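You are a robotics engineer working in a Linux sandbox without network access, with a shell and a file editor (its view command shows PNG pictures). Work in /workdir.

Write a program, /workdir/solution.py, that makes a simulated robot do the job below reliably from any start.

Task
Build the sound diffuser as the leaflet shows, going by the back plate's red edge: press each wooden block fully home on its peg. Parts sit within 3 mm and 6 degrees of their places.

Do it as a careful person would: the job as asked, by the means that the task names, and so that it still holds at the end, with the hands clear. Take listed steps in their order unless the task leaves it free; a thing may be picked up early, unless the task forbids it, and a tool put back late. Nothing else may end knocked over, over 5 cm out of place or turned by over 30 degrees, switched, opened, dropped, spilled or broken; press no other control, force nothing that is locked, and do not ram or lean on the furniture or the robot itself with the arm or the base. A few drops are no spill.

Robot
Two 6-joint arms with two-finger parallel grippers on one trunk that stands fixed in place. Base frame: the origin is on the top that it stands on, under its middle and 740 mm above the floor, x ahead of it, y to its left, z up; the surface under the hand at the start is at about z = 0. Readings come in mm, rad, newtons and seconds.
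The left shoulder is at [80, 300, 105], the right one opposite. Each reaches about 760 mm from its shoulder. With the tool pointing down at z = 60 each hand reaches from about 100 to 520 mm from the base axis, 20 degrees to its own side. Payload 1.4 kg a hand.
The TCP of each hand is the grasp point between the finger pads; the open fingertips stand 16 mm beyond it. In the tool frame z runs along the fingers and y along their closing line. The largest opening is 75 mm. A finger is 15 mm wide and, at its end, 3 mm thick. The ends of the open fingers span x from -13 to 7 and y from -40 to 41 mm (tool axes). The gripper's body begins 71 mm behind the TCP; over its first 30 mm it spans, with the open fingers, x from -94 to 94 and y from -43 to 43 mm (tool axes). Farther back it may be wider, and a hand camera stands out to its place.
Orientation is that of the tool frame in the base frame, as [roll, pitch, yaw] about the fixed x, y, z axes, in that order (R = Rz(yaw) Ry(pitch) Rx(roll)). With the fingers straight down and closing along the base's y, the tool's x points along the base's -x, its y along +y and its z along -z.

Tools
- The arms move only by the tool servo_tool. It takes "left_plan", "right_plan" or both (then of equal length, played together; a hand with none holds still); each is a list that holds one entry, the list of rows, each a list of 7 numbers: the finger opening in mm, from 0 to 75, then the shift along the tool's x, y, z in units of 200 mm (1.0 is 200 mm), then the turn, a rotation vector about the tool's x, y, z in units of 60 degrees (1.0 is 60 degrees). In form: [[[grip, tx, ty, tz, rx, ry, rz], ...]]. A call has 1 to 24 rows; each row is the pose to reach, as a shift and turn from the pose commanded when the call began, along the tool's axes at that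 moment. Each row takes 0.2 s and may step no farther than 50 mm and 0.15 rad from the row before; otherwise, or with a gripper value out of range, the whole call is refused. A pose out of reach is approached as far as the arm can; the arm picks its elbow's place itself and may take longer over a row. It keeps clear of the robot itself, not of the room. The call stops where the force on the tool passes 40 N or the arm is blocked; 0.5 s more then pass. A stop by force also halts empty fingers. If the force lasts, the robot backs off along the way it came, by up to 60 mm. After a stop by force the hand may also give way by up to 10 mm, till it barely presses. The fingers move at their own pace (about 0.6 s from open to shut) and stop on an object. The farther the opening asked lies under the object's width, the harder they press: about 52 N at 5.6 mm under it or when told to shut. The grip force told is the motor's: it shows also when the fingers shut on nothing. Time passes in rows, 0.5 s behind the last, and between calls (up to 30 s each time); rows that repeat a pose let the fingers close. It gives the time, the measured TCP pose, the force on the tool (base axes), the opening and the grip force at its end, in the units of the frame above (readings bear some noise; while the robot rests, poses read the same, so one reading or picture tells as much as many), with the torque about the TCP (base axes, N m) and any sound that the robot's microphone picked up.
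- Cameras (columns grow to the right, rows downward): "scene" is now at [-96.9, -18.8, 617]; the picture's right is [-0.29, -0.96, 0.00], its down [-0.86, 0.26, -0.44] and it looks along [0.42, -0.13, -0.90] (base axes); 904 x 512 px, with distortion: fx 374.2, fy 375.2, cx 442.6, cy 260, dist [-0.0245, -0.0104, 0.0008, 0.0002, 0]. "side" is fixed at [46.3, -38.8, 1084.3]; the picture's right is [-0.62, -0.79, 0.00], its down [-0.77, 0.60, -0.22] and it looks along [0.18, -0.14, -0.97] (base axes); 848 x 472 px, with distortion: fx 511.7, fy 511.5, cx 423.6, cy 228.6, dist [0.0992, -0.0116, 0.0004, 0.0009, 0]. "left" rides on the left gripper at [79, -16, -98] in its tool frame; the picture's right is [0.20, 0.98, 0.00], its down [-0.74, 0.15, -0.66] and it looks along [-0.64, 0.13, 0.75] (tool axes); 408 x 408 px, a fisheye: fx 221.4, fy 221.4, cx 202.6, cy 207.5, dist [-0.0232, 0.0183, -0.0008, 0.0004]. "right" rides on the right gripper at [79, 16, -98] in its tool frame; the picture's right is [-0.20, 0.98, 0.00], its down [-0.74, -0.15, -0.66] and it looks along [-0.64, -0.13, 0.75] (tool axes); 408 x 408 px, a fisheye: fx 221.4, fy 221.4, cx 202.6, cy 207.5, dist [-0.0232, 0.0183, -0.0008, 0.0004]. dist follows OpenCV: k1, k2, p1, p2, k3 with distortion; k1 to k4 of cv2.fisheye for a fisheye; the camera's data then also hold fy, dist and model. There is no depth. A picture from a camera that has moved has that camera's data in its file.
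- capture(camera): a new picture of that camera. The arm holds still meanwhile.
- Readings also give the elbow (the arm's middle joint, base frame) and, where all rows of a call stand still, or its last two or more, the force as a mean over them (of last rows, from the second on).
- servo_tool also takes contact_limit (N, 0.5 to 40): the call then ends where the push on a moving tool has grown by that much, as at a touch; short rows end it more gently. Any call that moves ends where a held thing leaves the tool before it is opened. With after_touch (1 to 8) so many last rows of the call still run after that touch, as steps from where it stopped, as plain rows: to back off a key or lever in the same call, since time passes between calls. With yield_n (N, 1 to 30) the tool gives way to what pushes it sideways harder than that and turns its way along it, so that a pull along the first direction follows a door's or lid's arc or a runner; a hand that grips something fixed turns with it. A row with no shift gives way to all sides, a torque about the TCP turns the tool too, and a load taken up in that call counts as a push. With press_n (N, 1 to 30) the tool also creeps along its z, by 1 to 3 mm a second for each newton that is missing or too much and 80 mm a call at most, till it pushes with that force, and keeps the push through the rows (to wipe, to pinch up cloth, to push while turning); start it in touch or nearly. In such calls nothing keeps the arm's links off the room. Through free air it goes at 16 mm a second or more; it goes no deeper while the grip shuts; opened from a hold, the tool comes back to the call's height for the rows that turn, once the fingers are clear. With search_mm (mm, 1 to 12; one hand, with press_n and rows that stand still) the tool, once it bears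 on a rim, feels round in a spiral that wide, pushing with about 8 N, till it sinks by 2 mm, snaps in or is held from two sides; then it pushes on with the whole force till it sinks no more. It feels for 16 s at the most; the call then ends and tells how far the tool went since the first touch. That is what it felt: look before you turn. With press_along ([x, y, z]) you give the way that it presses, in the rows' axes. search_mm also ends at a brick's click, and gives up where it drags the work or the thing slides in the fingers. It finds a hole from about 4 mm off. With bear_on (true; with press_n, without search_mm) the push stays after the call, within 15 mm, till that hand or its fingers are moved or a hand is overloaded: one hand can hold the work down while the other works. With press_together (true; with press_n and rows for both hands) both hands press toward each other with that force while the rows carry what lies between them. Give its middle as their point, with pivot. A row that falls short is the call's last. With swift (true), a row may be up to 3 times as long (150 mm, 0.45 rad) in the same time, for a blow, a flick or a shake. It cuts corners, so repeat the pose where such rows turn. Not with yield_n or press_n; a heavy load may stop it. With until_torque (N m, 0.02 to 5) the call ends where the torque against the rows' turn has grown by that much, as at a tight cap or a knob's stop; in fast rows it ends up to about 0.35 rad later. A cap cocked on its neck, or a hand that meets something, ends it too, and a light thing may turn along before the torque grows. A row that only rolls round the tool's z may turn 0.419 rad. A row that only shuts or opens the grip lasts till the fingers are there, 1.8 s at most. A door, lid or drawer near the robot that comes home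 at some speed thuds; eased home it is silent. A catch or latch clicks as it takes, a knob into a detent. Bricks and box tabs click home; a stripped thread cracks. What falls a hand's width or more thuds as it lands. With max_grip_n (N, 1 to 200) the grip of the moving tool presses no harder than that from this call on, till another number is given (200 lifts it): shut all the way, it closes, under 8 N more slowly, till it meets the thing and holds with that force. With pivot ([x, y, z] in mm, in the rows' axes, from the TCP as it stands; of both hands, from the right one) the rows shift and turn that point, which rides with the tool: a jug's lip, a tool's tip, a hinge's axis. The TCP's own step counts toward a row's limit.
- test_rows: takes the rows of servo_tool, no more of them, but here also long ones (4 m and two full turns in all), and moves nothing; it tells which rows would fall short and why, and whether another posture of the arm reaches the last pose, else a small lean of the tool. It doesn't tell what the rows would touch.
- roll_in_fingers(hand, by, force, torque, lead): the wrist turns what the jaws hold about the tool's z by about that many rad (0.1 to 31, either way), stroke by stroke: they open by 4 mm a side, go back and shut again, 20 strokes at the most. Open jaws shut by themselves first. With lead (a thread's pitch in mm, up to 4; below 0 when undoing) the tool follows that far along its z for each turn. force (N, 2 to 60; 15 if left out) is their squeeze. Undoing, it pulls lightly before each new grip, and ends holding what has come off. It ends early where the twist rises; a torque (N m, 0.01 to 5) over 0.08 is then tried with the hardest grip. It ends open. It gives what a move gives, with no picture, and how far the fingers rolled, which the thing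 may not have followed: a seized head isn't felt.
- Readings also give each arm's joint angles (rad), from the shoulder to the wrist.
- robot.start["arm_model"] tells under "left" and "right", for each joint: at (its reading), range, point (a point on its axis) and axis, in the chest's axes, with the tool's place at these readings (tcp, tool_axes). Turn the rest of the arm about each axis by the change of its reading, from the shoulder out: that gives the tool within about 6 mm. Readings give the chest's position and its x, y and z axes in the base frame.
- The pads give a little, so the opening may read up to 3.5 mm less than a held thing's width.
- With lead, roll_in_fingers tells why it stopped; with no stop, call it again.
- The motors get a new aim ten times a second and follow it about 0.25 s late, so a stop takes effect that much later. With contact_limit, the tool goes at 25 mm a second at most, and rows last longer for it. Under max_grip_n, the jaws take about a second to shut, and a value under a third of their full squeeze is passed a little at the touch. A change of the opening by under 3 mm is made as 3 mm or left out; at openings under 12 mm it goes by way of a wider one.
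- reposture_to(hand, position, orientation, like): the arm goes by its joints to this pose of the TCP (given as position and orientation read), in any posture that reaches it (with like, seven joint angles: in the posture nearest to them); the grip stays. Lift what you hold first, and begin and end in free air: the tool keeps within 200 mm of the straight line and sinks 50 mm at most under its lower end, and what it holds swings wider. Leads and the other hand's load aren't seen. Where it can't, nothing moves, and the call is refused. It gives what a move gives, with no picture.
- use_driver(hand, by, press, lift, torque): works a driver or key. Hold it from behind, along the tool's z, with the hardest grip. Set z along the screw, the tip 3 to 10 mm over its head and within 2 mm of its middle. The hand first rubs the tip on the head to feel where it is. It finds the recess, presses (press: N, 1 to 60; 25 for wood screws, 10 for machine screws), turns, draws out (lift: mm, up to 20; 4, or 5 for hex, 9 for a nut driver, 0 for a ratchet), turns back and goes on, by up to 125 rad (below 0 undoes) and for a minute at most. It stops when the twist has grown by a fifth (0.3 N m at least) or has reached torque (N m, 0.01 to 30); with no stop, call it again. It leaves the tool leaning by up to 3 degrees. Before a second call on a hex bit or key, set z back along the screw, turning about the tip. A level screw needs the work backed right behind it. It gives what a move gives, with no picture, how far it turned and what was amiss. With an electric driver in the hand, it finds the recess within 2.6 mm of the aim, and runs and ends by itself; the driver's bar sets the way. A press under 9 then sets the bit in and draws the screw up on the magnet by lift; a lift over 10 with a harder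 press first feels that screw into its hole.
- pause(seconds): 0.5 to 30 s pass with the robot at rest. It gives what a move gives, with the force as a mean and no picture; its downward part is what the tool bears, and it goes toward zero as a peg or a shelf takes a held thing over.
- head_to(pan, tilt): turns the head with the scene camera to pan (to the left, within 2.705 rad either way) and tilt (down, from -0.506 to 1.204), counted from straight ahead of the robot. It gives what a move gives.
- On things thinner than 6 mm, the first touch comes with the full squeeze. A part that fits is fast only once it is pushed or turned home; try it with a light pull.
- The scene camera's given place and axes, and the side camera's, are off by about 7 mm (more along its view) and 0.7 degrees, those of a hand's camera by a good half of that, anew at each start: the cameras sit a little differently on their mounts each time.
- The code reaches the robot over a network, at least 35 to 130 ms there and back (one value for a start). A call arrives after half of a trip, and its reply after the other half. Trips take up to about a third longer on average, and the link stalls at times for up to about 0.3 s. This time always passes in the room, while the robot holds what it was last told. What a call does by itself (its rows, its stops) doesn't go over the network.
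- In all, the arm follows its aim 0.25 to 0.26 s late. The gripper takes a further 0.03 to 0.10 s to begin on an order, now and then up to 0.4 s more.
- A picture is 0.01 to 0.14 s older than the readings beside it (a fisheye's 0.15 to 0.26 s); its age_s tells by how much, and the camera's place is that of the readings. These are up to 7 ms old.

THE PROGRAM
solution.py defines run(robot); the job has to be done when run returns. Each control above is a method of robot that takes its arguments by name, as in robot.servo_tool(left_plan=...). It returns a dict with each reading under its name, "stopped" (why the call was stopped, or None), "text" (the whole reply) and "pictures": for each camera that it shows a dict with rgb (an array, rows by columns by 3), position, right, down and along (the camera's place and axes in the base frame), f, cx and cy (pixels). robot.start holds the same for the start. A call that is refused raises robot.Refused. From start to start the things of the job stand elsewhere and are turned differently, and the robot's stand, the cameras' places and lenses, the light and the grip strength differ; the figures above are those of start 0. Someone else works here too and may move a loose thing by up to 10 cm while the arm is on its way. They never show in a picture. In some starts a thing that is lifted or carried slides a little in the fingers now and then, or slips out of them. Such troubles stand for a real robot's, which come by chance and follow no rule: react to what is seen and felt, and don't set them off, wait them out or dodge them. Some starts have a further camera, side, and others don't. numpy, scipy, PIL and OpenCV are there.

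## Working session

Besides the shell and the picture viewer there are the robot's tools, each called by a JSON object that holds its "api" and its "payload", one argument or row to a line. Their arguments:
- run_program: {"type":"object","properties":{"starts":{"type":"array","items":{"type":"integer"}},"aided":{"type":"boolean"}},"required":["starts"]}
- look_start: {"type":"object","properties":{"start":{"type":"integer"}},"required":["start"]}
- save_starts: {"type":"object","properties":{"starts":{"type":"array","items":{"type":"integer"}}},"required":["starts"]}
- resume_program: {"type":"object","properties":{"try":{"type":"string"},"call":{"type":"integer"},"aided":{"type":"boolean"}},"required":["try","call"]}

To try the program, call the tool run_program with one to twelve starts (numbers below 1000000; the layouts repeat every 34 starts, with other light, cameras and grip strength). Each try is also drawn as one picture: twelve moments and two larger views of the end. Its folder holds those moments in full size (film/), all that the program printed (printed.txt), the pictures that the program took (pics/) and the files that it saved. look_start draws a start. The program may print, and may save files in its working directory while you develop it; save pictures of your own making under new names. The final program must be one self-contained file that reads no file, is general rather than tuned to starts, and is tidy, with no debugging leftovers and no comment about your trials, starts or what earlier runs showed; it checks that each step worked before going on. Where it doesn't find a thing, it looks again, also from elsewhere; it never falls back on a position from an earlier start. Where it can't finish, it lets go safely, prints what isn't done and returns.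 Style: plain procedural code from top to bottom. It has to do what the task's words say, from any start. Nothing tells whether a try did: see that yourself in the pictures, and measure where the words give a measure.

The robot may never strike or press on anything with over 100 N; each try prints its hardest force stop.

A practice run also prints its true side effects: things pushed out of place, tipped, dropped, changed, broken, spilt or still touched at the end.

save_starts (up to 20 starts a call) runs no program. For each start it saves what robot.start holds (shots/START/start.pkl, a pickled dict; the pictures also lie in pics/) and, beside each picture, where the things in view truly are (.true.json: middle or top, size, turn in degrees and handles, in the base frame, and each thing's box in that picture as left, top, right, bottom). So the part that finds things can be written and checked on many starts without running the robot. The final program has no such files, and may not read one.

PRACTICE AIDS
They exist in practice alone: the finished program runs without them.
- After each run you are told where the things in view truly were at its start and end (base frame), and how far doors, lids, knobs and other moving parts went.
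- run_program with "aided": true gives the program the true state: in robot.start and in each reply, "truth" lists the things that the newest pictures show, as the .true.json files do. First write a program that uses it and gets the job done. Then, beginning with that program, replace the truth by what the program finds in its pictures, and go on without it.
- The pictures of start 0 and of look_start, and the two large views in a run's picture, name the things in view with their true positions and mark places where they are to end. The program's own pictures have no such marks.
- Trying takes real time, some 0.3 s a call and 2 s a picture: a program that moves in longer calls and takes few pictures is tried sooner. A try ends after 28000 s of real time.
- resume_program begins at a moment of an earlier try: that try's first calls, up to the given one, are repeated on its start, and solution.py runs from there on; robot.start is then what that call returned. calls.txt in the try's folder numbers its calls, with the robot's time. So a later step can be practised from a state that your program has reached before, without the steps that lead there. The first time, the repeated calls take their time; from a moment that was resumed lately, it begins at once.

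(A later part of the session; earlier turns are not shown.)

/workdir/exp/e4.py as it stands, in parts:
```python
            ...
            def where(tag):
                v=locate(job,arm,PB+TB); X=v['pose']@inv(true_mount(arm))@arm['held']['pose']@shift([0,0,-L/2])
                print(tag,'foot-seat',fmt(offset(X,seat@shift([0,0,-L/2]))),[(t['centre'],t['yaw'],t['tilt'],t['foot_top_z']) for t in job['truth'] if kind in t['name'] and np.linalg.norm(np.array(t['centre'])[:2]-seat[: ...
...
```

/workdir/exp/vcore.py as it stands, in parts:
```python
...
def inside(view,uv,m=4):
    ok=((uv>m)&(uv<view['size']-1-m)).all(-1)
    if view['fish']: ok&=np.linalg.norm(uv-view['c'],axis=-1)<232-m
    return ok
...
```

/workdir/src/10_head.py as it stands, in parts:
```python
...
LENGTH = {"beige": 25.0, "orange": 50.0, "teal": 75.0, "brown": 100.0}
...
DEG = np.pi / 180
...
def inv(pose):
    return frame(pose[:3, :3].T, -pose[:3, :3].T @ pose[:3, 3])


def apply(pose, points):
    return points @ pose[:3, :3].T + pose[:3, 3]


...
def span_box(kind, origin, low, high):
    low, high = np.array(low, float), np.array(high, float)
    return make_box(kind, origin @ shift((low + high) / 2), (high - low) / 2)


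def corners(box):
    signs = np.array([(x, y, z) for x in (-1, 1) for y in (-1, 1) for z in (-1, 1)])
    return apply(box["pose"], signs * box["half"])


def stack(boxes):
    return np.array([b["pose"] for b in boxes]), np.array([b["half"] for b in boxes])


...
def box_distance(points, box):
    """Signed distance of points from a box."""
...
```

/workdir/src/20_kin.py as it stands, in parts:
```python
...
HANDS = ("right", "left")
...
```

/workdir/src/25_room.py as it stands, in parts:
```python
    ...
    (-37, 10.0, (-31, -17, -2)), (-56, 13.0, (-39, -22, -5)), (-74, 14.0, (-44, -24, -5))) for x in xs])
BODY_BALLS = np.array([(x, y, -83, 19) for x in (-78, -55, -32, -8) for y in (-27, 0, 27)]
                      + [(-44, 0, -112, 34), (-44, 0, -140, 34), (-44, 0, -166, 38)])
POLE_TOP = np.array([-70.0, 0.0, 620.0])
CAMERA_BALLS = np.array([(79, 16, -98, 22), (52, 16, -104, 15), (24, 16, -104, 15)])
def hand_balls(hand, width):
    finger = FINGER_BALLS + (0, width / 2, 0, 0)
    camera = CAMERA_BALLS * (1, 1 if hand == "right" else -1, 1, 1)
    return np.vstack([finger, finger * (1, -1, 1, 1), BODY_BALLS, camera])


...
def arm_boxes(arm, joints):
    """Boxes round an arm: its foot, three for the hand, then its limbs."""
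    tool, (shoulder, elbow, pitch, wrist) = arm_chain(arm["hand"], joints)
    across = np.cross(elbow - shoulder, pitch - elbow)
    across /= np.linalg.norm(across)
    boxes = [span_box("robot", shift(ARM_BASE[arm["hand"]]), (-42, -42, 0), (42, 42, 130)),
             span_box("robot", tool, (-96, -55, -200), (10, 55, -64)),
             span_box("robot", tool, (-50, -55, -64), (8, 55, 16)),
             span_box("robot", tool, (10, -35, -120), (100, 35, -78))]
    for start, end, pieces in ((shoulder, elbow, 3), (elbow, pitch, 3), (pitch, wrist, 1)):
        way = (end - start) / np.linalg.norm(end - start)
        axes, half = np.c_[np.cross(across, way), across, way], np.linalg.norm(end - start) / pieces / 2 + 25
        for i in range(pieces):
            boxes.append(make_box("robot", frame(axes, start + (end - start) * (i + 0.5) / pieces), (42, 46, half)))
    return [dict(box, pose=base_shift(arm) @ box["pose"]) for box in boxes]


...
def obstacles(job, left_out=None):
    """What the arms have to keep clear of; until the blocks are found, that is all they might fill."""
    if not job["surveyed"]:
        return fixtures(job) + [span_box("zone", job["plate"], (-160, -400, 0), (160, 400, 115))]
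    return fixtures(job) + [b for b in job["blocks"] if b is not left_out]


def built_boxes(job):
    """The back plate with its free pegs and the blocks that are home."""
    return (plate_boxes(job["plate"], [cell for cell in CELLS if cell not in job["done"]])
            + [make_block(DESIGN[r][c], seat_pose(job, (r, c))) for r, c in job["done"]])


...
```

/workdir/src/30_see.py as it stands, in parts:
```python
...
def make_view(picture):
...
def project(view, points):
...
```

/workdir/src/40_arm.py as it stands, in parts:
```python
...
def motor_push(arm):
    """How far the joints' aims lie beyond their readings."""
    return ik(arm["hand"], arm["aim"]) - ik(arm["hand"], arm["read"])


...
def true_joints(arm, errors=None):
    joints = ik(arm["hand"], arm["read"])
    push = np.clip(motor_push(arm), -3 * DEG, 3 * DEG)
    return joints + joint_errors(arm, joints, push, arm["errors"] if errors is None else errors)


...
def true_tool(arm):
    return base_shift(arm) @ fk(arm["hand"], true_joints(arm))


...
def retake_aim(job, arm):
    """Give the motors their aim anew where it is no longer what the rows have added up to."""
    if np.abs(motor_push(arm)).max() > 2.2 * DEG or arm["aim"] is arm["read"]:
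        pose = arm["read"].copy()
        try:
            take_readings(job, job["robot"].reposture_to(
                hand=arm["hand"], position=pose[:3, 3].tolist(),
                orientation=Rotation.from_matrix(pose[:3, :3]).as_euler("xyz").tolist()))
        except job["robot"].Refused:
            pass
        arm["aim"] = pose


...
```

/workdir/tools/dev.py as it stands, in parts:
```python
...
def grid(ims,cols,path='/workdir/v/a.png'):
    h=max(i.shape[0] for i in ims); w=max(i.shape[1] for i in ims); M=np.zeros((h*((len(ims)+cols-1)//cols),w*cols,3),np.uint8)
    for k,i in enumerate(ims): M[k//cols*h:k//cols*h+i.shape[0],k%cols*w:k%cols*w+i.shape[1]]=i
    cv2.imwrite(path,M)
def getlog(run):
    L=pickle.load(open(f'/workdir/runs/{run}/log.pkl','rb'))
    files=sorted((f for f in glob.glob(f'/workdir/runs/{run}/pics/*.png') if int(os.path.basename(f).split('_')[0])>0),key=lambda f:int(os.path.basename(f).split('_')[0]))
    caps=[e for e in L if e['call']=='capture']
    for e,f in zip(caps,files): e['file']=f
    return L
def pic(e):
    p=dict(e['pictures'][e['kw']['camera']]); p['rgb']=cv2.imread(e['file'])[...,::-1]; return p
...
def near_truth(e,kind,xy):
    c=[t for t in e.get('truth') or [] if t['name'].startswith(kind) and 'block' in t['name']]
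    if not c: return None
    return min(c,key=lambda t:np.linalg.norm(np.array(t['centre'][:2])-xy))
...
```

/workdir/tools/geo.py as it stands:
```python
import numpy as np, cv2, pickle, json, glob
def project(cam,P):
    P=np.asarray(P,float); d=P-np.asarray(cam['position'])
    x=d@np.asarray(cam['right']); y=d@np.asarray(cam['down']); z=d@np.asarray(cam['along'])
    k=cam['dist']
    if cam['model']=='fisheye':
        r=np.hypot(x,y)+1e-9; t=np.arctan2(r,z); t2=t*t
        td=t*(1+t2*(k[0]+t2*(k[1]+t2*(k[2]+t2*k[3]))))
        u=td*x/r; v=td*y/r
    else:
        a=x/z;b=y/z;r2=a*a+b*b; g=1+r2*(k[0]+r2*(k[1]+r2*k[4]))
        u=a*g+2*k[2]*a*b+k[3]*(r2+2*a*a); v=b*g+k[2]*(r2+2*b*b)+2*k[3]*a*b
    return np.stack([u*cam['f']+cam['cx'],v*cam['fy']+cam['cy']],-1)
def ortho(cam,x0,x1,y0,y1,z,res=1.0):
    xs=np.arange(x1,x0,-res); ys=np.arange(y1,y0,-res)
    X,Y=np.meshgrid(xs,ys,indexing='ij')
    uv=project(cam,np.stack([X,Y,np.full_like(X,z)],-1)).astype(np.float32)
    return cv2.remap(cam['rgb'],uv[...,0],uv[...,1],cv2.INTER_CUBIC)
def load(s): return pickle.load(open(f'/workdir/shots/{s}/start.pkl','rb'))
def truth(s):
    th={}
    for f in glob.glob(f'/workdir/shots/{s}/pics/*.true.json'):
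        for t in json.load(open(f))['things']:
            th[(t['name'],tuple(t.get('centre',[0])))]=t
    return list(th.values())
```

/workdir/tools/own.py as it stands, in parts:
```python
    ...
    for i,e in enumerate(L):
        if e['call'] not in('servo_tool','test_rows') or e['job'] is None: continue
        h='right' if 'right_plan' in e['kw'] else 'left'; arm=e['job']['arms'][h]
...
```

```bash
cd /workdir && cat > tools/stall.py <<'E'
import sys; sys.path.insert(0,'tools')
from dev import *
np.set_printoptions(precision=1)
L=getlog(sys.argv[1])
for i in map(int,sys.argv[2:]):
    job=L[i+1]['job']; e=L[i]; h='right' if 'right_plan' in e['kw'] else 'left'; arm=job['arms'][h]
    T=true_tool(arm); balls=hand_balls(h,arm['width']); P=apply(T,balls[:,:3])
    print(i,'tool',T[:3,3],'z',T[:3,2],'y',T[:3,1],'q',true_joints(arm)/DEG,'F',e[h+'_contact_force'],'M',e[h+'_moment'])
    k=(P[:,2]-balls[:,3]).argmin(); print('  table',(P[:,2]-balls[:,3]).min().round(1),balls[k],P[k])
    for b in obstacles(job):
        d=box_distance(P,b)-balls[:,3]
        if d.min()<14: print('  ',b['kind'],b['pose'][:3,3],b['half'],'d %.1f'%d.min(),balls[d.argmin()], near_truth(e,b['kind'],b['pose'][:2,3]) if b['kind'] in LENGTH else '')
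    F=np.array(e[h+'_contact_force']); M=np.array(e[h+'_moment'])*1000
    r=np.cross(F,M)/(F@F); print('  line of action passes (tool axes)',T[:3,:3].T@r,'dir',T[:3,:3].T@F/np.linalg.norm(F))
E
OMP_NUM_THREADS=1 python3 tools/stall.py 012_start25 42 44 45 46 240 241 242
```

```text
42 tool [ 277.1 -304.4   67.9] z [ 0.  -0.2 -1. ] y [ 1.   0.2 -0. ] q [ -4.4  -7.2 123.2  62.1 -10.1  75. ] F [-0.5, -0.8, 2.3] M [0.05, 0.03, 0.02]
  table 50.8 [ 5.  31.6 14.   2. ] [ 307.5 -296.4   52.8]
  line of action passes (tool axes) [ 21.3 -10.   -7.8] dir [-0.4 -0.3 -0.9]
44 tool [ 273.3 -306.3   42. ] z [ 0.  -0.2 -1. ] y [ 1.   0.2 -0. ] q [ -3.5  -5.7 127.9  56.8 -12.1  76. ] F [1.1, 1.2, 7.3] M [-0.72, 0.1, -0.05]
  table 24.1 [ 5.  31.6 14.   2. ] [ 303.5 -298.9   26.1]
   board [ 300. -162.    6.] [135. 370.   6.] d 12.1 [ 5.  31.6 14.   2. ] 
   beige [ 278.9 -305.8   24.9] [20.8 20.8 12.3] d 2.7 [ 5.  31.6 14.   2. ] {'name': 'beige diffuser block', 'centre': [274.0, -304.0, 25.0], 'size': [42.0, 42.0, 25.0], 'yaw': 11.0, 'tilt': 0, 'foot_top_z': [12.0, 37.0]}
  line of action passes (tool axes) [-90.5 -31.    2.4] dir [-0.1  0.1 -1. ]
45 tool [ 273.9 -306.5   42.3] z [ 0.  -0.2 -1. ] y [ 1.   0.2 -0. ] q [ -3.3  -5.6 127.8  56.9 -12.4  76.2] F [1.8, 4.9, 11.4] M [-1.35, 0.08, -0.25]
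  table 24.5 [ 5.  31.6 14.   2. ] [ 304.1 -299.1   26.5]
   board [ 300. -162.    6.] [135. 370.   6.] d 12.5 [ 5.  31.6 14.   2. ] 
   beige [ 278.9 -305.8   24.9] [20.8 20.8 12.3] d 3.2 [ 5.  31.6 14.   2. ] {'name': 'beige diffuser block', 'centre': [274.0, -304.0, 25.0], 'size': [42.0, 42.0, 25.0], 'yaw': 11.0, 'tilt': 0, 'foot_top_z': [12.0, 37.0]}
  line of action passes (tool axes) [-98.  -31.6 -21.6] dir [ 0.2  0.2 -1. ]
46 tool [ 274.2 -306.1   43.6] z [ 0.  -0.2 -1. ] y [ 1.   0.2 -0. ] q [ -3.8  -6.9 128.6  55.8 -11.5  75.1] F [2.6, 5.2, 9.0] M [-1.06, 0.06, -0.18]
  table 26.6 [ 5.  31.6 14.   2. ] [ 304.7 -298.2   28.6]
   beige [ 278.9 -305.8   24.9] [20.8 20.8 12.3] d 3.9 [ 5.  31.6 14.   2. ] {'name': 'beige diffuser block', 'centre': [274.0, -304.0, 25.0], 'size': [42.0, 42.0, 25.0], 'yaw': 11.0, 'tilt': 0, 'foot_top_z': [12.0, 37.0]}
  line of action passes (tool axes) [-83.6 -27.9 -32.7] dir [ 0.3  0.3 -0.9]
240 tool [ 109.  -498.5   40.2] z [ 0.7  0.3 -0.6] y [ 0.4 -0.9 -0. ] q [-107.1   26.5  120.2   72.2   35.1   36.6] F [1.2, 0.8, 9.6] M [-0.64, 0.68, -0.09]
  table 13.5 [-78.  27. -83.  19.] [  16.1 -569.3   32.5]
   zone [ 310.  -708.    62.5] [190.  154.   62.5] d 11.7 [  1.   36.4 -20.    7. ] 
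   orange [ 127.9 -493.    21.7] [20.8 20.8 24.9] d 5.6 [-9.  31.4 14.   2. ] {'name': 'orange diffuser block', 'centre': [123.0, -491.0, 21.0], 'size': [42.0, 42.0, 50.0], 'yaw': 24.0, 'tilt': 90, 'foot_top_z': [0.0, 42.0]}
  line of action passes (tool axes) [-46.1  29.8 -78.7] dir [ 0.9 -0.  -0.5]
241 tool [ 109.3 -499.3   40.2] z [ 0.7  0.3 -0.6] y [ 0.4 -0.9 -0. ] q [-107.1   26.6  120.1   72.2   35.3   36.6] F [-2.5, 2.2, 13.6] M [-1.06, 1.17, -0.4]
  table 13.2 [-78.  27. -83.  19.] [  16.2 -569.9   32.2]
   zone [ 310.  -708.    62.5] [190.  154.   62.5] d 10.9 [  1.   36.4 -20.    7. ] 
   orange [ 127.9 -493.    21.7] [20.8 20.8 24.9] d 6.5 [-11.   32.9   5.    3.5] {'name': 'orange diffuser block', 'centre': [123.0, -491.0, 21.0], 'size': [42.0, 42.0, 50.0], 'yaw': 24.0, 'tilt': 90, 'foot_top_z': [0.0, 42.0]}
  line of action passes (tool axes) [-71.8  37.3 -83.5] dir [ 0.7 -0.2 -0.7]
242 tool [ 109.3 -499.8   40.4] z [ 0.7  0.3 -0.6] y [ 0.4 -0.9 -0. ] q [-107.1   26.6  120.1   72.2   35.4   36.6] F [-3.8, 1.2, 14.4] M [-1.1, 1.27, -0.43]
  table 13.4 [-78.  27. -83.  19.] [  16.1 -570.2   32.4]
   zone [ 310.  -708.    62.5] [190.  154.   62.5] d 10.6 [  1.   36.4 -20.    7. ] 
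   orange [ 127.9 -493.    21.7] [20.8 20.8 24.9] d 7.0 [-11.   32.9   5.    3.5] {'name': 'orange diffuser block', 'centre': [123.0, -491.0, 21.0], 'size': [42.0, 42.0, 50.0], 'yaw': 24.0, 'tilt': 90, 'foot_top_z': [0.0, 42.0]}
  line of action passes (tool axes) [-80.7  37.9 -74.3] dir [ 0.6 -0.2 -0.8]
```

```bash
cd /workdir && cat > /tmp/a.py <<'E'
import sys; sys.path.insert(0,'tools')
from dev import *
np.set_printoptions(precision=1)
L=getlog('012_start25')
job=L[45]['job']; arm=job['arms']['right']; T=true_tool(arm)
for b in job['blocks']:
    if np.linalg.norm(b['pose'][:2,3]-T[:2,3])<200:
        print(b['kind'],b['pose'][:3,3],b['pose'][:3,2],near_truth(L[44],b['kind'],b['pose'][:2,3]))
        print(apply(inv(T),corners(b)).round().tolist())
print([ (t['name'],t['centre']) for t in L[44]['truth']])
ims=[cv2.imread(L[i]['file']) for i in (43,239)]
sc=[e for e in L if e['call']=='capture' and e['kw']['camera']=='scene']
print([L.index(e) for e in sc[:0]])
i=[k for k,e in enumerate(L) if e['call']=='capture' and e['kw']['camera']=='scene' and k>240][0]
im=cv2.imread(L[i]['file']); v=make_view(pic(L[i]))
for p in ((16,-570,0),(60,-300,0),(123,-491,0)):
    u=project(v,np.array(p,float)); cv2.circle(im,(int(u[0]),int(u[1])),3,(0,0,255),-1)
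top=np.hstack([cv2.resize(x,(452,452)) for x in ims])
cv2.imwrite('v/a.png',np.vstack([top,im]))
E
OMP_NUM_THREADS=1 python3 /tmp/a.py
```

```text
teal [ 198.2 -411.3   50. ] [-0. -0.  1.] {'name': 'teal diffuser block', 'centre': [193.0, -409.0, 50.0], 'size': [42.0, 42.0, 75.0], 'yaw': -91.0, 'tilt': 0, 'foot_top_z': [12.0, 87.0]}
[[-97.0, -116.0, 55.0], [-113.0, -119.0, -18.0], [-57.0, -108.0, 46.0], [-73.0, -110.0, -27.0], [-105.0, -75.0, 55.0], [-121.0, -78.0, -18.0], [-65.0, -67.0, 46.0], [-81.0, -70.0, -27.0]]
orange [ 376.2 -441.3   37.8] [-0.  0.  1.] {'name': 'orange diffuser block', 'centre': [371.0, -439.0, 37.0], 'size': [42.0, 42.0, 50.0], 'yaw': 72.0, 'tilt': 0, 'foot_top_z': [12.0, 62.0]}
[[-170.0, 87.0, 62.0], [-180.0, 85.0, 14.0], [-151.0, 51.0, 60.0], [-161.0, 48.0, 11.0], [-134.0, 107.0, 54.0], [-144.0, 104.0, 5.0], [-115.0, 70.0, 52.0], [-125.0, 68.0, 3.0]]
brown [ 274.5 -409.5   62.6] [-0.  0.  1.] {'name': 'brown diffuser block', 'centre': [270.0, -408.0, 62.0], 'size': [42.0, 42.0, 100.0], 'yaw': -94.0, 'tilt': 0, 'foot_top_z': [12.0, 112.0]}
[[-108.0, -41.0, 54.0], [-128.0, -45.0, -43.0], [-69.0, -31.0, 46.0], [-89.0, -34.0, -52.0], [-118.0, -1.0, 55.0], [-139.0, -5.0, -43.0], [-79.0, 9.0, 46.0], [-100.0, 6.0, -51.0]]
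brown [ 275.2 -490.6   62.9] [-0. -0.  1.] {'name': 'brown diffuser block', 'centre': [271.0, -489.0, 62.0], 'size': [42.0, 42.0, 100.0], 'yaw': -89.0, 'tilt': 0, 'foot_top_z': [12.0, 112.0]}
[[-188.0, -53.0, 71.0], [-209.0, -57.0, -26.0], [-148.0, -47.0, 63.0], [-169.0, -51.0, -35.0], [-195.0, -12.0, 71.0], [-216.0, -16.0, -26.0], [-155.0, -6.0, 62.0], [-176.0, -10.0, -35.0]]
beige [ 278.9 -305.8   24.9] [0. 0. 1.] {'name': 'beige diffuser block', 'centre': [274.0, -304.0, 25.0], 'size': [42.0, 42.0, 25.0], 'yaw': 11.0, 'tilt': 0, 'foot_top_z': [12.0, 37.0]}
[[-15.0, -14.0, 33.0], [-20.0, -15.0, 9.0], [26.0, -14.0, 25.0], [21.0, -15.0, 1.0], [-15.0, 27.0, 32.0], [-20.0, 27.0, 8.0], [26.0, 27.0, 24.0], [21.0, 26.0, -0.0]]
beige [ 184.3 -325.8   23.8] [ 0. -0.  1.] {'name': 'beige diffuser block', 'centre': [180.0, -323.0, 25.0], 'size': [42.0, 42.0, 25.0], 'yaw': 99.0, 'tilt': 0, 'foot_top_z': [12.0, 37.0]}
[[-16.0, -112.0, 38.0], [-21.0, -112.0, 14.0], [25.0, -110.0, 30.0], [20.0, -111.0, 5.0], [-18.0, -70.0, 38.0], [-23.0, -71.0, 13.0], [23.0, -68.0, 29.0], [18.0, -69.0, 5.0]]
[('orange diffuser block', [371.0, -439.0, 37.0]), ('brown diffuser block', [249.0, -6.0, 33.0]), ('beige diffuser block', [274.0, -304.0, 25.0]), ('teal diffuser block', [119.0, -99.0, 21.0]), ('teal diffuser block', [271.0, 88.0, 50.0]), ('beige diffuser block', [180.0, -323.0, 25.0]), ('brown diffuser block', [270.0, -408.0, 62.0]), ('orange diffuser block', [195.0, 89.0, 37.0]), ('brown diffuser block', [271.0, -489.0, 62.0]), ('orange diffuser block', [123.0, -491.0, 21.0]), ('beige diffuser block', [371.0, -1.0, 25.0]), ('beige diffuser block', [363.0, -93.0, 43.0]), ('teal diffuser block', [376.0, 73.0, 33.0]), ('brown diffuser block', [190.0, 154.0, 33.0]), ('teal diffuser block', [193.0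, -409.0, 50.0]), ('diffuser back plate', [306.0, -160.0, 27.0])]
[]
```

View /workdir/v/a.png

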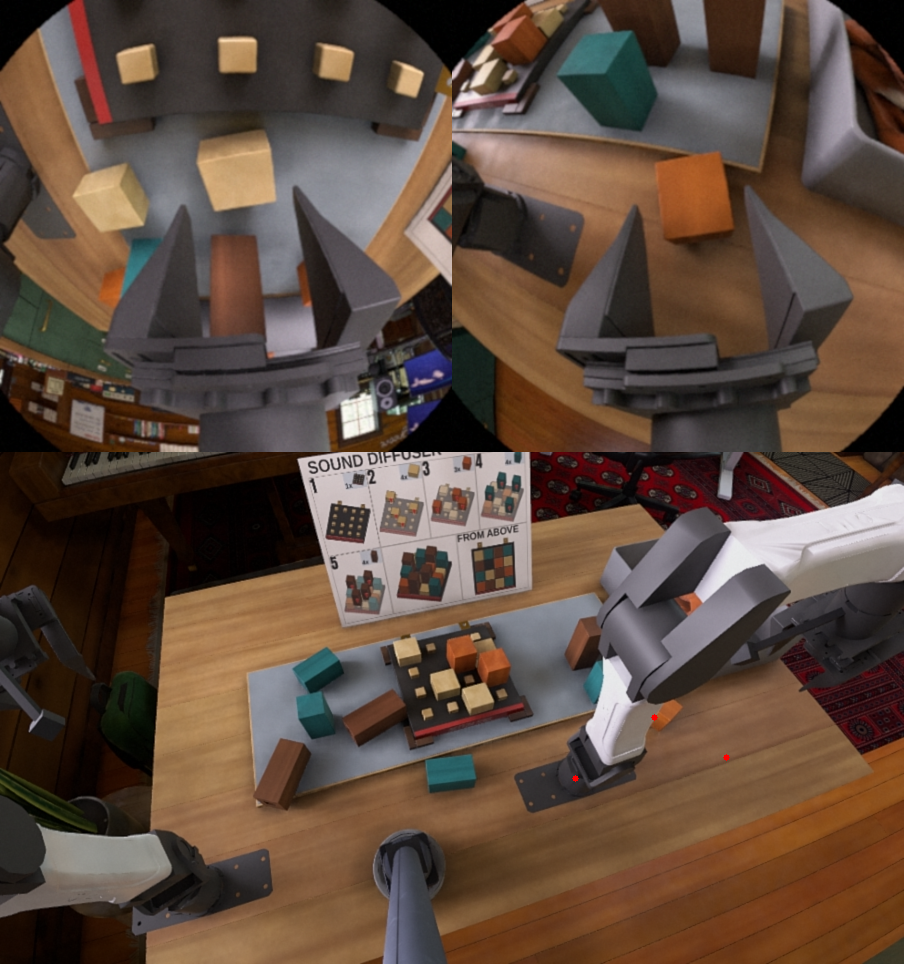

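```bash
cd /workdir && ls runs/012_start25/film | head -20; python3 -c "
import cv2,glob
f=sorted(glob.glob('runs/012_start25/film/*.png')+glob.glob('runs/012_start25/film/*.jpg'))
print([cv2.imread(x).shape for x in f][:3])"; cat > /tmp/a.py <<'E'
import sys; sys.path.insert(0,'tools')
from dev import *
np.set_printoptions(precision=1)
ims=[]
for run in ('012_start25','012_start5','012_start1','012_start11','012_start3'):
    L=getlog(run)
    i=[k for k,e in enumerate(L) if e['call']=='capture' and e['kw']['camera']=='scene'][-1]
    v=make_view(pic(L[i])); job=L[i]['job']
    for h,arm in job['arms'].items():
        T=true_tool(arm); c=project(v,apply(T,np.array([-20,0,-60.])))
        if not (20<c[0]<v['rgb'].shape[1]-20): continue
        k=4; im=cv2.resize(np.clip(v['rgb'][...,::-1]*1.5,0,255).astype(np.uint8),None,fx=k,fy=k,interpolation=cv2.INTER_CUBIC)
        b=hand_balls(h,arm['width']); P=apply(T,b[:,:3]); u=project(v,P); r=b[:,3]*v['focal'][0]/((P-v['pose'][:3,3])@v['pose'][:3,2])
        for p,q in zip(u,r): cv2.circle(im,(int(p[0]*k),int(p[1]*k)),int(q*k),(0,255,0),1)
        im=cv2.copyMakeBorder(im,300,300,300,300,0); x,y=int(c[0]*k)+300,int(c[1]*k)+300
        ims.append(im[y-260:y+260,x-260:x+260])
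grid(ims[:6],3)
E
OMP_NUM_THREADS=1 python3 /tmp/a.py
```

```text
00_0s.png
01_18s.png
02_50s.png
03_75s.png
04_95s.png
05_127s.png
06_164s.png
07_216s.png
08_268s.png
09_330s.png
10_391s.png
11_468s.png
[(400, 640, 3), (400, 640, 3), (400, 640, 3)]
```

View /workdir/v/a.png

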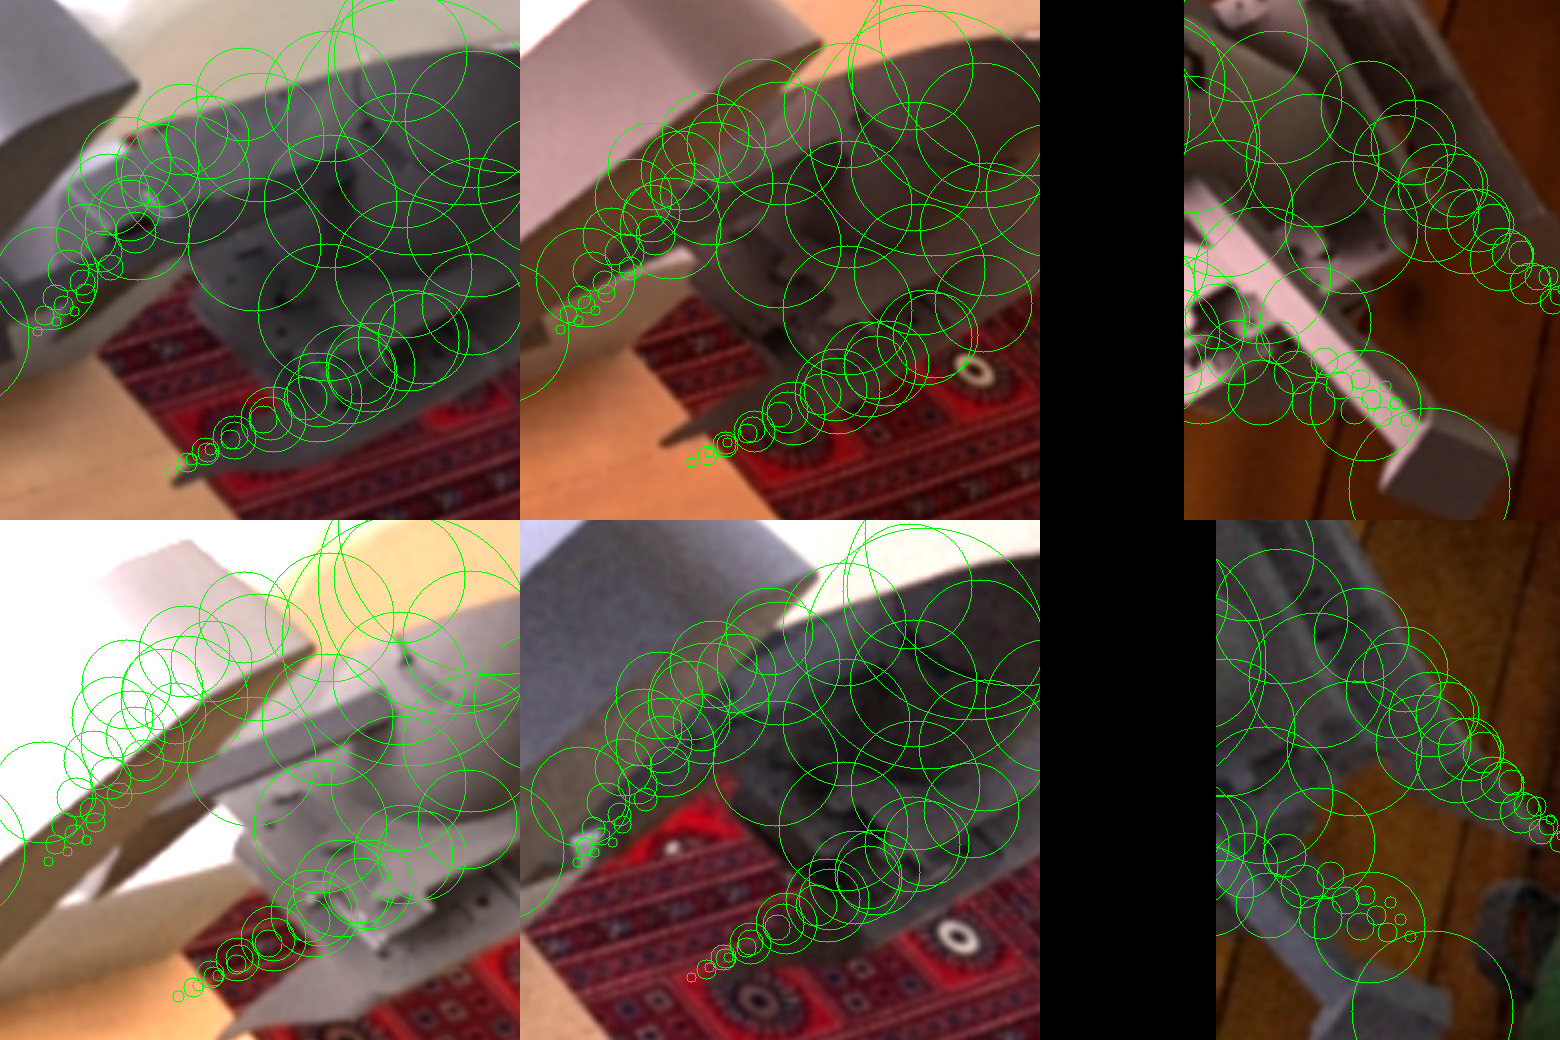

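```bash
cd /workdir && cat > tools/free.py <<'E'
import sys; sys.path.insert(0,'tools')
from dev import *
np.set_printoptions(precision=0)
xs=np.arange(-130,21,10.); ys=np.arange(-60,61,10.); zs=np.arange(-110,0,2.)
G=np.stack(np.meshgrid(xs,ys,zs,indexing='ij'),-1); best=np.zeros(G.shape[:2]); who={}
for run in sys.argv[1:]:
    L=getlog(run)
    for i,e in enumerate(L[:-1]):
        if e['call']!='servo_tool' or e['job'] is None or L[i+1]['job'] is None: continue
        job=L[i+1]['job']
        if not job['surveyed'] or not set(e['stack'])&{'pick_up','put_down','press_home'}: continue
        h='right' if 'right_plan' in e['kw'] else 'left'; arm=job['arms'][h]
        if np.abs(motor_push(arm)).max()>2*DEG and 'bear_down' not in e['stack']: continue
        P=apply(true_tool(arm),G.reshape(-1,3)); inside=P[:,2]<0
        for b in obstacles(job):
            if b['kind'] not in('zone','leaflet','plate') and np.linalg.norm(b['pose'][:2,3]-true_tool(arm)[:2,3])<(1e3 if b['kind']=='board' else 220): inside|=box_distance(P,b)<0
        z=np.where(inside.reshape(G.shape[:3]),zs,0).min(-1)
        for k in zip(*np.nonzero(z<best)): who[k]=(run,i)
        best=np.minimum(best,z)
print('     ',ys)
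for x,r,k in zip(xs,best,range(99)): print('%5d'%x,r,who.get((k,6)))
E
OMP_NUM_THREADS=1 python3 tools/free.py 011_start0 012_start1 012_start11 012_start22 012_start25 012_start3
```

```text
      [-60. -50. -40. -30. -20. -10.   0.  10.  20.  30.  40.  50.  60.]
 -130 [ -98.  -98.  -98.  -98.  -98.  -96.  -96.  -96.  -98.  -98.  -98. -110. -110.] ('011_start0', 276)
 -120 [-86. -86. -86. -86. -86. -86. -86. -84. -92. -92. -92. -92. -94.] ('012_start22', 566)
 -110 [-74. -74. -74. -74. -74. -74. -74. -74. -74. -74. -74. -74. -74.] ('012_start22', 566)
 -100 [-62. -62. -62. -62. -62. -62. -62. -62. -62. -62. -62. -64. -62.] ('012_start22', 566)
  -90 [-52. -50. -50. -50. -50. -50. -50. -52. -52. -52. -52. -50. -60.] ('012_start22', 566)
  -80 [-48. -44. -42. -38. -50. -50. -46. -48. -48. -48. -48. -48. -50.] ('011_start0', 49)
  -70 [-50. -38. -28. -36. -28. -36. -36. -36. -40. -42. -36. -38. -46.] ('012_start3', 600)
  -60 [-48. -18. -18. -24. -24. -34. -34. -34. -34. -34. -34. -34. -40.] ('012_start3', 601)
  -50 [-54. -16. -18. -20. -24. -18. -30. -30. -30. -30. -30. -30. -30.] ('012_start3', 288)
  -40 [-44.  -6.  -6.  -6. -26. -26. -30. -30. -30. -30.  -6. -18. -38.] ('012_start3', 288)
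  -30 [-28.   0.   0.   0. -34. -34. -34. -34. -34.  -4.  -2.  -2. -44.] ('012_start22', 779)
  -20 [-22.   0.   0. -12. -30. -30. -30. -30. -28.   0.   0.   0. -50.] ('012_start22', 790)
  -10 [-24.   0.   0.  -6. -24. -24. -24. -24. -24.   0.   0.  -2. -46.] ('012_start22', 408)
    0 [-28.   0.   0.   0. -26. -26. -26. -26. -26.   0.   0. -12. -28.] ('012_start22', 408)
   10 [-32. -32.   0.   0. -30. -30. -30. -50. -50.   0.   0.  -4. -32.] ('012_start3', 686)
   20 [-84. -84. -58. -58. -58. -58. -62. -62. -62. -62. -62. -36. -44.] ('012_start11', 287)
```

```bash
cd /workdir && cat tools/plantest.py; grep -h PLAN runs/012*/trace.txt runs/011*/trace.txt | grep -- "-> ([0-3], [0-3])" | awk '{print $NF}' | sort -n | uniq -c; grep -c PLAN runs/012*/trace.txt
```

```text
exec(open('/workdir/tools/dev.py').read())
def true_job(s,flip=0):
    st=load(s); tr=truth(s)
    job={'arms':{h:make_arm(st,h) for h in HANDS},'plate':shift([295.3,plate_y(s),0]),'done':[],'avoid':[],'surveyed':True,'random':np.random.default_rng(0)}
    job['leaflet']=leaflet_box(*pickle.load(open('/workdir/tools/leaf.pkl','rb'))[s])
    rng=np.random.default_rng(flip); job['blocks']=[]
    for t in tr:
        if 'block' not in t['name']: continue
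        P=tpose(t); c=np.array(t['centre'])
        if t['tilt'] not in (0,90):
            side=np.sign(c[0]-295); dev=t['tilt'] if t['tilt']<45 else abs(90-t['tilt'])
            P[:3,:3]=rot(side*dev*DEG*EY)@P[:3,:3]
        if t['tilt']>45 and (flip==1 or flip>1 and rng.random()<0.5): P=P@frame(rot(np.pi*EX),(0,0,0))
        b=make_block(t['name'].split()[0],P); b['trouble']=0; job['blocks'].append(b)
    return job
if __name__=='__main__':
  flip=int(sys.argv[1])
  for s in ([int(x) for x in sys.argv[2:]] or STARTS):
    job=true_job(s,flip); t0=time.time(); out=[]; n=len(job['blocks'])
    for cell in [c for k in STEPS for c in CELLS if DESIGN[c[0]][c[1]]==k]:
        if not any(b['kind']==DESIGN[cell[0]][cell[1]] for b in job['blocks']): job['done'].append(cell); out.append('--'); continue
        for k in range(8):
            m=plan_move(job,cell)
            if m is None: out.append('FAIL '+DESIGN[cell[0]][cell[1]]+str([b['pose'][:3,3].round().tolist() for b in job['blocks'] if b['kind']==DESIGN[cell[0]][cell[1]]])); job['done'].append(cell); job['blocks'].remove([b for b in job['blocks'] if b['kind']==DESIGN[cell[0]][cell[1]]][0]) if 0 else None; break
            tag=m['hand'][0].upper() if m['cell'] else m['hand'][0]+('s' if m['target'][2,2]>0.5 else 'l')
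            if m['block']['kind']!=DESIGN[cell[0]][cell[1]]: tag='*'+tag
            out.append(tag+'%.1f'%m['cost'])
            if m['cell']: job['blocks']=[b for b in job['blocks'] if b is not m['block']]; job['done'].append(cell); break
            m['block']['pose']=m['target']
    print(s,n,len(out),'%.0fs'%(time.time()-t0),' '.join(out),flush=True)
      5 0
     34 10
     43 20
     18 30
     14 40
runs/012_start1/trace.txt:14
runs/012_start11/trace.txt:28
runs/012_start22/trace.txt:28
runs/012_start25/trace.txt:32
runs/012_start3/trace.txt:31
runs/012_start5/trace.txt:34
```

```bash
cd /workdir && cp -r src src_v1 && python3 - <<'E'
p='src/25_room.py'; s=open(p).read()
s=s.replace("""BODY_BALLS = np.array([(x, y, -83, 19) for x in (-78, -55, -32, -8) for y in (-27, 0, 27)]
""","""BODY_BALLS = np.array([(x, y, -83, 19) for x in (-78, -55, -32, -8) for y in (-27, 0, 27)]
                      + [(x, y, -58, 9) for x in (-87, -66, -45) for y in (-36, -12, 12, 36)]
""")
s=s.replace("""span_box("robot", tool, (-96, -55, -200), (10, 55, -64)),""","""span_box("robot", tool, (-96, -55, -200), (10, 55, -50)),""")
s=s.replace("""span_box("robot", tool, (-50, -55, -64), (8, 55, 16)),""","""span_box("robot", tool, (-50, -55, -50), (8, 55, 16)),""")
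open(p,'w').write(s)
E
export OMP_NUM_THREADS=1
python3 tools/own.py 011_start0 012_start1 012_start11 012_start22 012_start25 012_start3 012_start5 | cut -c1-190 | awk 'NR<=40' &
timeout 550 python3 tools/plantest.py 1 0 1 2 3 5 6 7 8 9 10 11 12; wait
```

```text
0 15 22 3s R0.6 R0.4 R0.5 rs2.5 R0.3 R0.2 R0.2 R0.2 R0.5 ls1.8 R0.3 ls1.8 R0.5 rl3.0 rs1.4 R0.2 R0.7 R0.5 R0.3 rl2.9 rs1.8 R0.6
011_start0 94 right    free [  1.   3. 224. 234.] [ -2.  40. -37.  10.] follow q [ 14. -26. 134.  80.  -8. -54.] w 60.0
011_start0 95 right boundary [ -1.   3. 223. 233.] [ -5.  42. -56.  13.] back 0.75 q [ 15. -23. 142.  70.  -8. -54.] [ 172. -330.   56.] w 60.0
011_start0 96 right    free [  3.   5. 234. 242.] [  1.  36. -20.   7.] follow q [  5. -30. 133.  82.  -2. -65.] w 60.0
011_start0 97 right boundary [ -2.   2. 230. 240.] [ -5.  42. -56.  13.] back 0.70 q [  5. -31. 142.  70.  -2. -65.] [ 173. -335.   61.] w 60.0
011_start0 99 right    free [  5.   7. 222. 232.] [ -2.  40. -37.  10.] pick_up q [ 23. -15. 139.  72. -16. -44.] w 60.0
011_start0 101 right    free [  4.   6. 221. 231.] [ -2.  40. -37.  10.] follow q [ 24. -15. 138.  74. -17. -43.] w 60.0
011_start0 103 right    free [  4.   6. 221. 232.] [ -5.  42. -56.  13.] follow q [ 24. -14. 142.  69. -17. -43.] w 60.0
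012_start11 159 left boundary [231. 396. 155. 165.] [-24. -44. -74.  14.] back 0.88 q [-78.  40.  74.  32. -21.  58.] [ 147. -247.   44.] w 60.0
012_start22 134 right    free [  4.  29. 210. 223.] [ 79.  16. -98.  22.] pick_up q [ 19.   9. 130.  69.   2.   2.] w 60.0
012_start22 136 right    free [  4.  37. 213. 223.] [ 79.  16. -98.  22.] follow q [ 19.   6. 126.  78.   1.  -0.] w 60.0
012_start22 138 right    free [  5.  35. 210. 222.] [ 79.  16. -98.  22.] follow q [ 19.   8. 129.  72.   1.   1.] w 60.0
012_start22 139 right    free [  5.  30. 227. 235.] [ 79.  16. -98.  22.] set_grip q [ 19.  10. 130.  70.   1.   1.] w 0.0
012_start25 153 right    free [  2.   6. 235. 241.] [ -2. -40. -37.  10.] follow q [-16. -31. 135.  77.  -8.  67.] w 60.0
012_start25 154 right    free [  4.   9. 231. 241.] [ -5. -44. -74.  14.] pick_up q [-15. -27. 144.  64.  -9.  68.] w 60.0
012_start25 156 right    free [  4.   9. 236. 246.] [ -5. -42. -56.  13.] follow q [-16. -28. 142.  67.  -9.  67.] w 60.0
012_start25 265 right boundary [  2.   3. 304. 313.] [ 79.  16. -98.  22.] back 0.25 q [-65. -38. 140.  51.  -1.   7.] [ 136. -462.   85.] w 60.0
012_start25 267 right boundary [  4.   8. 315. 325.] [ 79.  16. -98.  22.] back 1.04 q [-65. -24. 140.  49.  -2.   6.] [ 133. -463.   49.] w 60.0
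012_start25 269 right boundary [  5.   8. 314. 324.] [ 79.  16. -98.  22.] back 0.78 q [-65. -24. 141.  47.  -0.   7.] [ 139. -460.   43.] w 60.0
012_start25 271 right boundary [  3.   4. 304. 313.] [ 79.  16. -98.  22.] back 0.24 q [-64. -38. 140.  51.  -2.   7.] [ 138. -462.   85.] w 60.0
012_start25 281 right boundary [  6.   9. 314. 324.] [ 79.  16. -98.  22.] back 0.89 q [-65. -24. 141.  48.  -1.   7.] [ 137. -461.   46.] w 60.0
012_start3 85 right    free [ -2.  14. 213. 223.] [ 79.  16. -98.  22.] follow q [ 18.  -1. 127.  85.  -4.   7.] w 60.0
012_start3 86 right boundary [ -7.  15. 217. 228.] [ 79.  16. -98.  22.] back 0.18 q [ 17.   4. 134.  70.  -4.   7.] [ 151. -278.   35.] w 60.0
012_start3 87 right    free [ -1.  12. 213. 223.] [ 79.  16. -98.  22.] follow q [ 17.  -1. 127.  85.  -2.   7.] w 60.0
012_start3 88 right    free [ -4.  14. 216. 225.] [ 79.  16. -98.  22.] pick_up q [ 17.   5. 135.  69.  -4.   9.] w 60.0
012_start3 90 right    free [ -4.  21. 219. 229.] [ 79.  16. -98.  22.] follow q [ 17.   1. 130.  77.  -4.   7.] w 60.0
012_start3 92 right    free [ -3.  20. 218. 228.] [ 79.  16. -98.  22.] follow q [ 17.   2. 132.  74.  -4.   8.] w 60.0
012_start3 93 right    free [  3.  22. 220. 228.] [ 79.  16. -98.  22.] follow q [ 17.   5. 132.  69.  -4.   9.] w 60.0
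012_start3 94 right    free [ -3.  15. 217. 225.] [ 79.  16. -98.  22.] follow q [ 17.   3. 134.  69.  -4.   9.] w 60.0
012_start3 95 right    free [ -3.  15. 217. 225.] [ 79.  16. -98.  22.] set_grip q [ 17.   3. 134.  69.  -4.   9.] w 0.0
012_start3 96 right    free [  1.  23. 223. 227.] [ 79.  16. -98.  22.] follow q [ 17.   0. 130.  75.  -4.   9.] w 0.0
012_start3 488 right    free [  3.  -1. 180. 188.] [ 79.  16. -98.  22.] bear_down q [ 28. -33. 143.  64. -12.  27.] w 0.0
012_start3 679 right boundary [ 41.  43. 353. 363.] [-24. -44. -74.  14.] back 0.38 q [-88.   5. 139.  72.  40.  50.] [ 197. -406.   77.] w 60.0
012_start5 94 right    free [ -2.  -0. 201. 211.] [  1.  36. -20.   7.] follow q [ 25. -24. 133.  82.  -8. -49.] w 60.0
012_start5 95 right boundary [ -1.   2. 200. 210.] [ -2.  40. -37.  10.] back 0.82 q [ 25. -21. 140.  71.  -8. -49.] [ 173. -309.   60.] w 60.0
012_start5 96 right    free [  1.   5. 212. 218.] [ 4. 33.  5.  4.] follow q [ 15. -31. 130.  83.   1. -59.] w 60.0
012_start5 97 right boundary [ -5.  -1. 208. 217.] [ -2.  40. -37.  10.] back 0.35 q [ 15. -30. 136.  77.   1. -59.] [ 169. -307.   83.] w 60.0
012_start5 98 right    free [  3.   5. 200. 210.] [  1.  36. -20.   7.] follow q [ 30. -15. 132.  84. -14. -42.] w 60.0
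012_start5 99 right    free [  4.   7. 198. 209.] [ -2.  40. -37.  10.] pick_up q [ 31. -13. 137.  74. -14. -41.] w 60.0
012_start5 101 right    free [  3.   7. 194. 204.] [ -2.  40. -37.  10.] follow q [ 32. -13. 136.  75. -12. -40.] w 60.0
012_start5 103 right    free [  3.   7. 194. 204.] [ -2.  40. -37.  10.] follow q [ 32. -12. 138.  73. -12. -40.] w 60.0
1 15 24 4s R0.6 R0.4 R0.5 R0.6 R0.2 R0.2 R0.2 rs1.7 R0.4 rs2.5 R0.3 rs3.1 R0.3 ll2.6 ls1.4 R0.2 R0.7 rs1.8 R0.5 rs2.0 R0.3 ll2.7 rs1.8 R0.6
2 15 21 2s R0.6 R0.4 R0.4 R0.6 R0.2 R0.2 ls3.4 R0.7 R0.4 R0.3 rs1.5 R0.3 ll2.3 rs1.4 R0.2 R0.7 R0.5 rs1.5 R0.3 ls3.4 R0.6
3 15 21 3s R0.6 R0.4 R0.4 FAIL beige[[150.0, -272.0, 21.0]] R0.2 R0.3 R0.3 R0.4 R0.3 R0.3 ls1.4 R0.2 rs2.0 R0.7 rs1.6 R0.5 ls1.7 R0.3 rl2.8 rs1.8 R0.6
5 15 20 2s R0.6 R0.5 R1.2 rs2.4 R0.3 R0.2 R0.2 R0.3 R0.4 R0.4 ls1.5 R0.3 ll2.6 rs1.4 R0.2 R0.7 R0.5 R0.3 rs3.4 R0.6
6 15 21 2s R0.6 R0.4 R0.4 R0.6 R0.2 R0.3 R1.0 R0.4 ls1.9 R0.3 rs2.7 R0.3 ll2.3 rs1.4 R0.2 R0.7 R0.5 rs1.5 R0.3 rs2.4 R0.7
7 15 26 6s R0.6 R0.4 R0.5 R1.3 R0.2 R0.3 rs1.4 R0.2 rs1.7 R0.4 ll2.7 rs1.5 R0.3 ll2.4 rs1.5 R0.3 rl2.8 rs1.4 R0.2 R0.7 R0.5 ls1.4 R0.3 rl2.9 ls1.8 R0.6
8 15 22 4s R0.6 R0.4 R0.5 rs3.0 R0.3 R0.2 R0.2 R0.3 R0.4 R0.4 rs1.6 R0.3 ls1.9 R0.3 R0.7 R0.5 rl2.5 rs1.5 R0.3 rl2.9 ls1.8 R0.6
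9 15 19 2s R0.6 R0.5 R0.5 R0.6 R0.2 R0.3 R0.3 R0.4 R0.4 rs1.6 R0.3 ll2.6 ls1.3 R0.2 R0.7 R0.5 R0.3 ls2.0 R0.6
10 15 20 3s R0.7 R0.5 R0.5 R0.6 R0.2 R0.2 R0.3 R0.4 ls3.1 R0.7 ll2.4 rs1.4 R0.3 rl2.7 ls1.4 R0.2 R0.7 R0.5 R0.3 R0.7
11 15 25 5s L1.0 R0.4 R0.5 FAIL beige[[154.0, -240.0, 23.0]] R0.3 R0.4 L0.6 ls2.3 L1.0 ll2.6 ls1.6 R0.4 rl3.0 ls1.8 L0.5 *rl6.0 rs4.2 R0.2 R0.8 rs2.1 L0.8 rs1.7 R0.4 rs3.3 R0.5
12 15 20 2s R0.6 R0.5 R0.7 R0.7 R0.2 R0.2 R0.2 R0.5 rs1.5 R0.3 ls2.2 R0.4 ls2.1 R0.3 R0.7 R0.5 rs1.5 R0.3 ls1.9 R0.6
```

```bash
cd /workdir && cat > /tmp/a.py <<'E'
import sys,re,collections; sys.path.insert(0,'tools')
from dev import *
np.set_printoptions(precision=0)
C=collections.Counter(); F=[]
for run in ('011_start0','012_start25','012_start5','012_start1','012_start11','012_start3','012_start22'):
    L=getlog(run); prev=None; last={}
    for i,e in enumerate(L):
        if e['call'] in('servo_tool','test_rows','reposture_to'):
            for line in e['text'].split('\n'):
                if not re.match(r'(left|right|chest|head|t:|truth|\s*[\[{])',line): C[(e['call'],re.sub(r'-?[\d.]+','N',line)[:230],e['stopped'] if e.get('stopped') is None else re.sub(r'[\d.]+','N',e['stopped'])[:50])]+=1
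        if e['call']=='servo_tool' and 'bear_down' in e['stack'] and 'bear_down' not in L[i-1]['stack']:
            h='right' if 'right_plan' in e['kw'] else 'left'; F.append((L[i-1][h+'_contact_force'][2],e[h+'_contact_force'][2],L[i+1].get(h+'_contact_force',[0,0,0])[2]))
for k,v in C.most_common(30): print(v,k)
F=np.array(F); print(np.percentile(F,[0,5,25,50,75,95,100],axis=0).T)
E
OMP_NUM_THREADS=1 python3 /tmp/a.py
```

```text
306 ('test_rows', 'every row is in reach', None)
231 ('servo_tool', 'stops so far: N, the hardest at N N', None)
80 ('servo_tool', 'heard: snap', None)
9 ('reposture_to', 'stops so far: N, the hardest at N N', None)
3 ('servo_tool', 'stops so far: N, the hardest at N N', 'stopped in row N (right hand): the force on the to')
3 ('servo_tool', 'stopped in row N (right hand): the force on the tool passed its limit at N N (the readings are from after the stop); the commanded pose is now the measured one', 'stopped in row N (right hand): the force on the to')
3 ('servo_tool', 'the right forearm leant on something, up to N N', None)
2 ('servo_tool', 'stopped in row N (left hand): the held thing left the tool; the commanded pose is now the measured one', 'stopped in row N (left hand): the held thing left ')
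1 ('servo_tool', 'heard: snap', 'stopped in row N (right hand): the force on the to')
[[ 1.  2.  3.  4.  5.  7.  9.]
 [19. 22. 26. 27. 28. 29. 30.]
 [-3. -0.  3.  4.  5. 19. 39.]]
```

```bash
cd /workdir && cat > tools/moved.py <<'E'
import sys; sys.path.insert(0,'tools')
from dev import *
np.set_printoptions(precision=0)
# blocks whose true place changed while no hand was near
for run in sys.argv[1:]:
    L=getlog(run); known=[]
    for i,e in enumerate(L):
        tr=[t for t in e.get('truth') or [] if 'block' in t['name']]
        if not tr or e['job'] is None: continue
        hands=[np.array(e[h+'_position']) for h in HANDS if h+'_position' in e] or [a['read'][:3,3] for a in e['job']['arms'].values()]
        for t in tr:
            c=np.array(t['centre']); k=t['name'].split()[0]
            if any(k==a and np.linalg.norm(c-b)<6 for a,b in known): continue
            d=min(np.linalg.norm(c-h) for h in hands); held=[a['held'] is not None and a['held']['kind']==k for a in e['job']['arms'].values()]
            if e['job']['surveyed'] and not any(held):
                old=min([(np.linalg.norm(c-b['pose'][:3,3]),tuple(b['pose'][:3,3].round())) for b in e['job']['blocks']+built_boxes(e['job']) if b['kind']==k])
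                if old[0]>14: print(run,i,e['stack'][:4],k,c,t['yaw'],t['tilt'],'hand dist %.0f'%d,'believed',np.array(old[1]))
            known.append((k,c))
E
OMP_NUM_THREADS=1 python3 tools/moved.py 011_start0 012_start25 012_start5 012_start1 012_start11 012_start3 012_start22 | cut -c1-200 | head -50
```

```text
Traceback (most recent call last):
  File "/workdir/tools/moved.py", line 9, in <module>
    if not tr or e['job'] is None: continue
                 ~^^^^^^^
KeyError: 'job'
```

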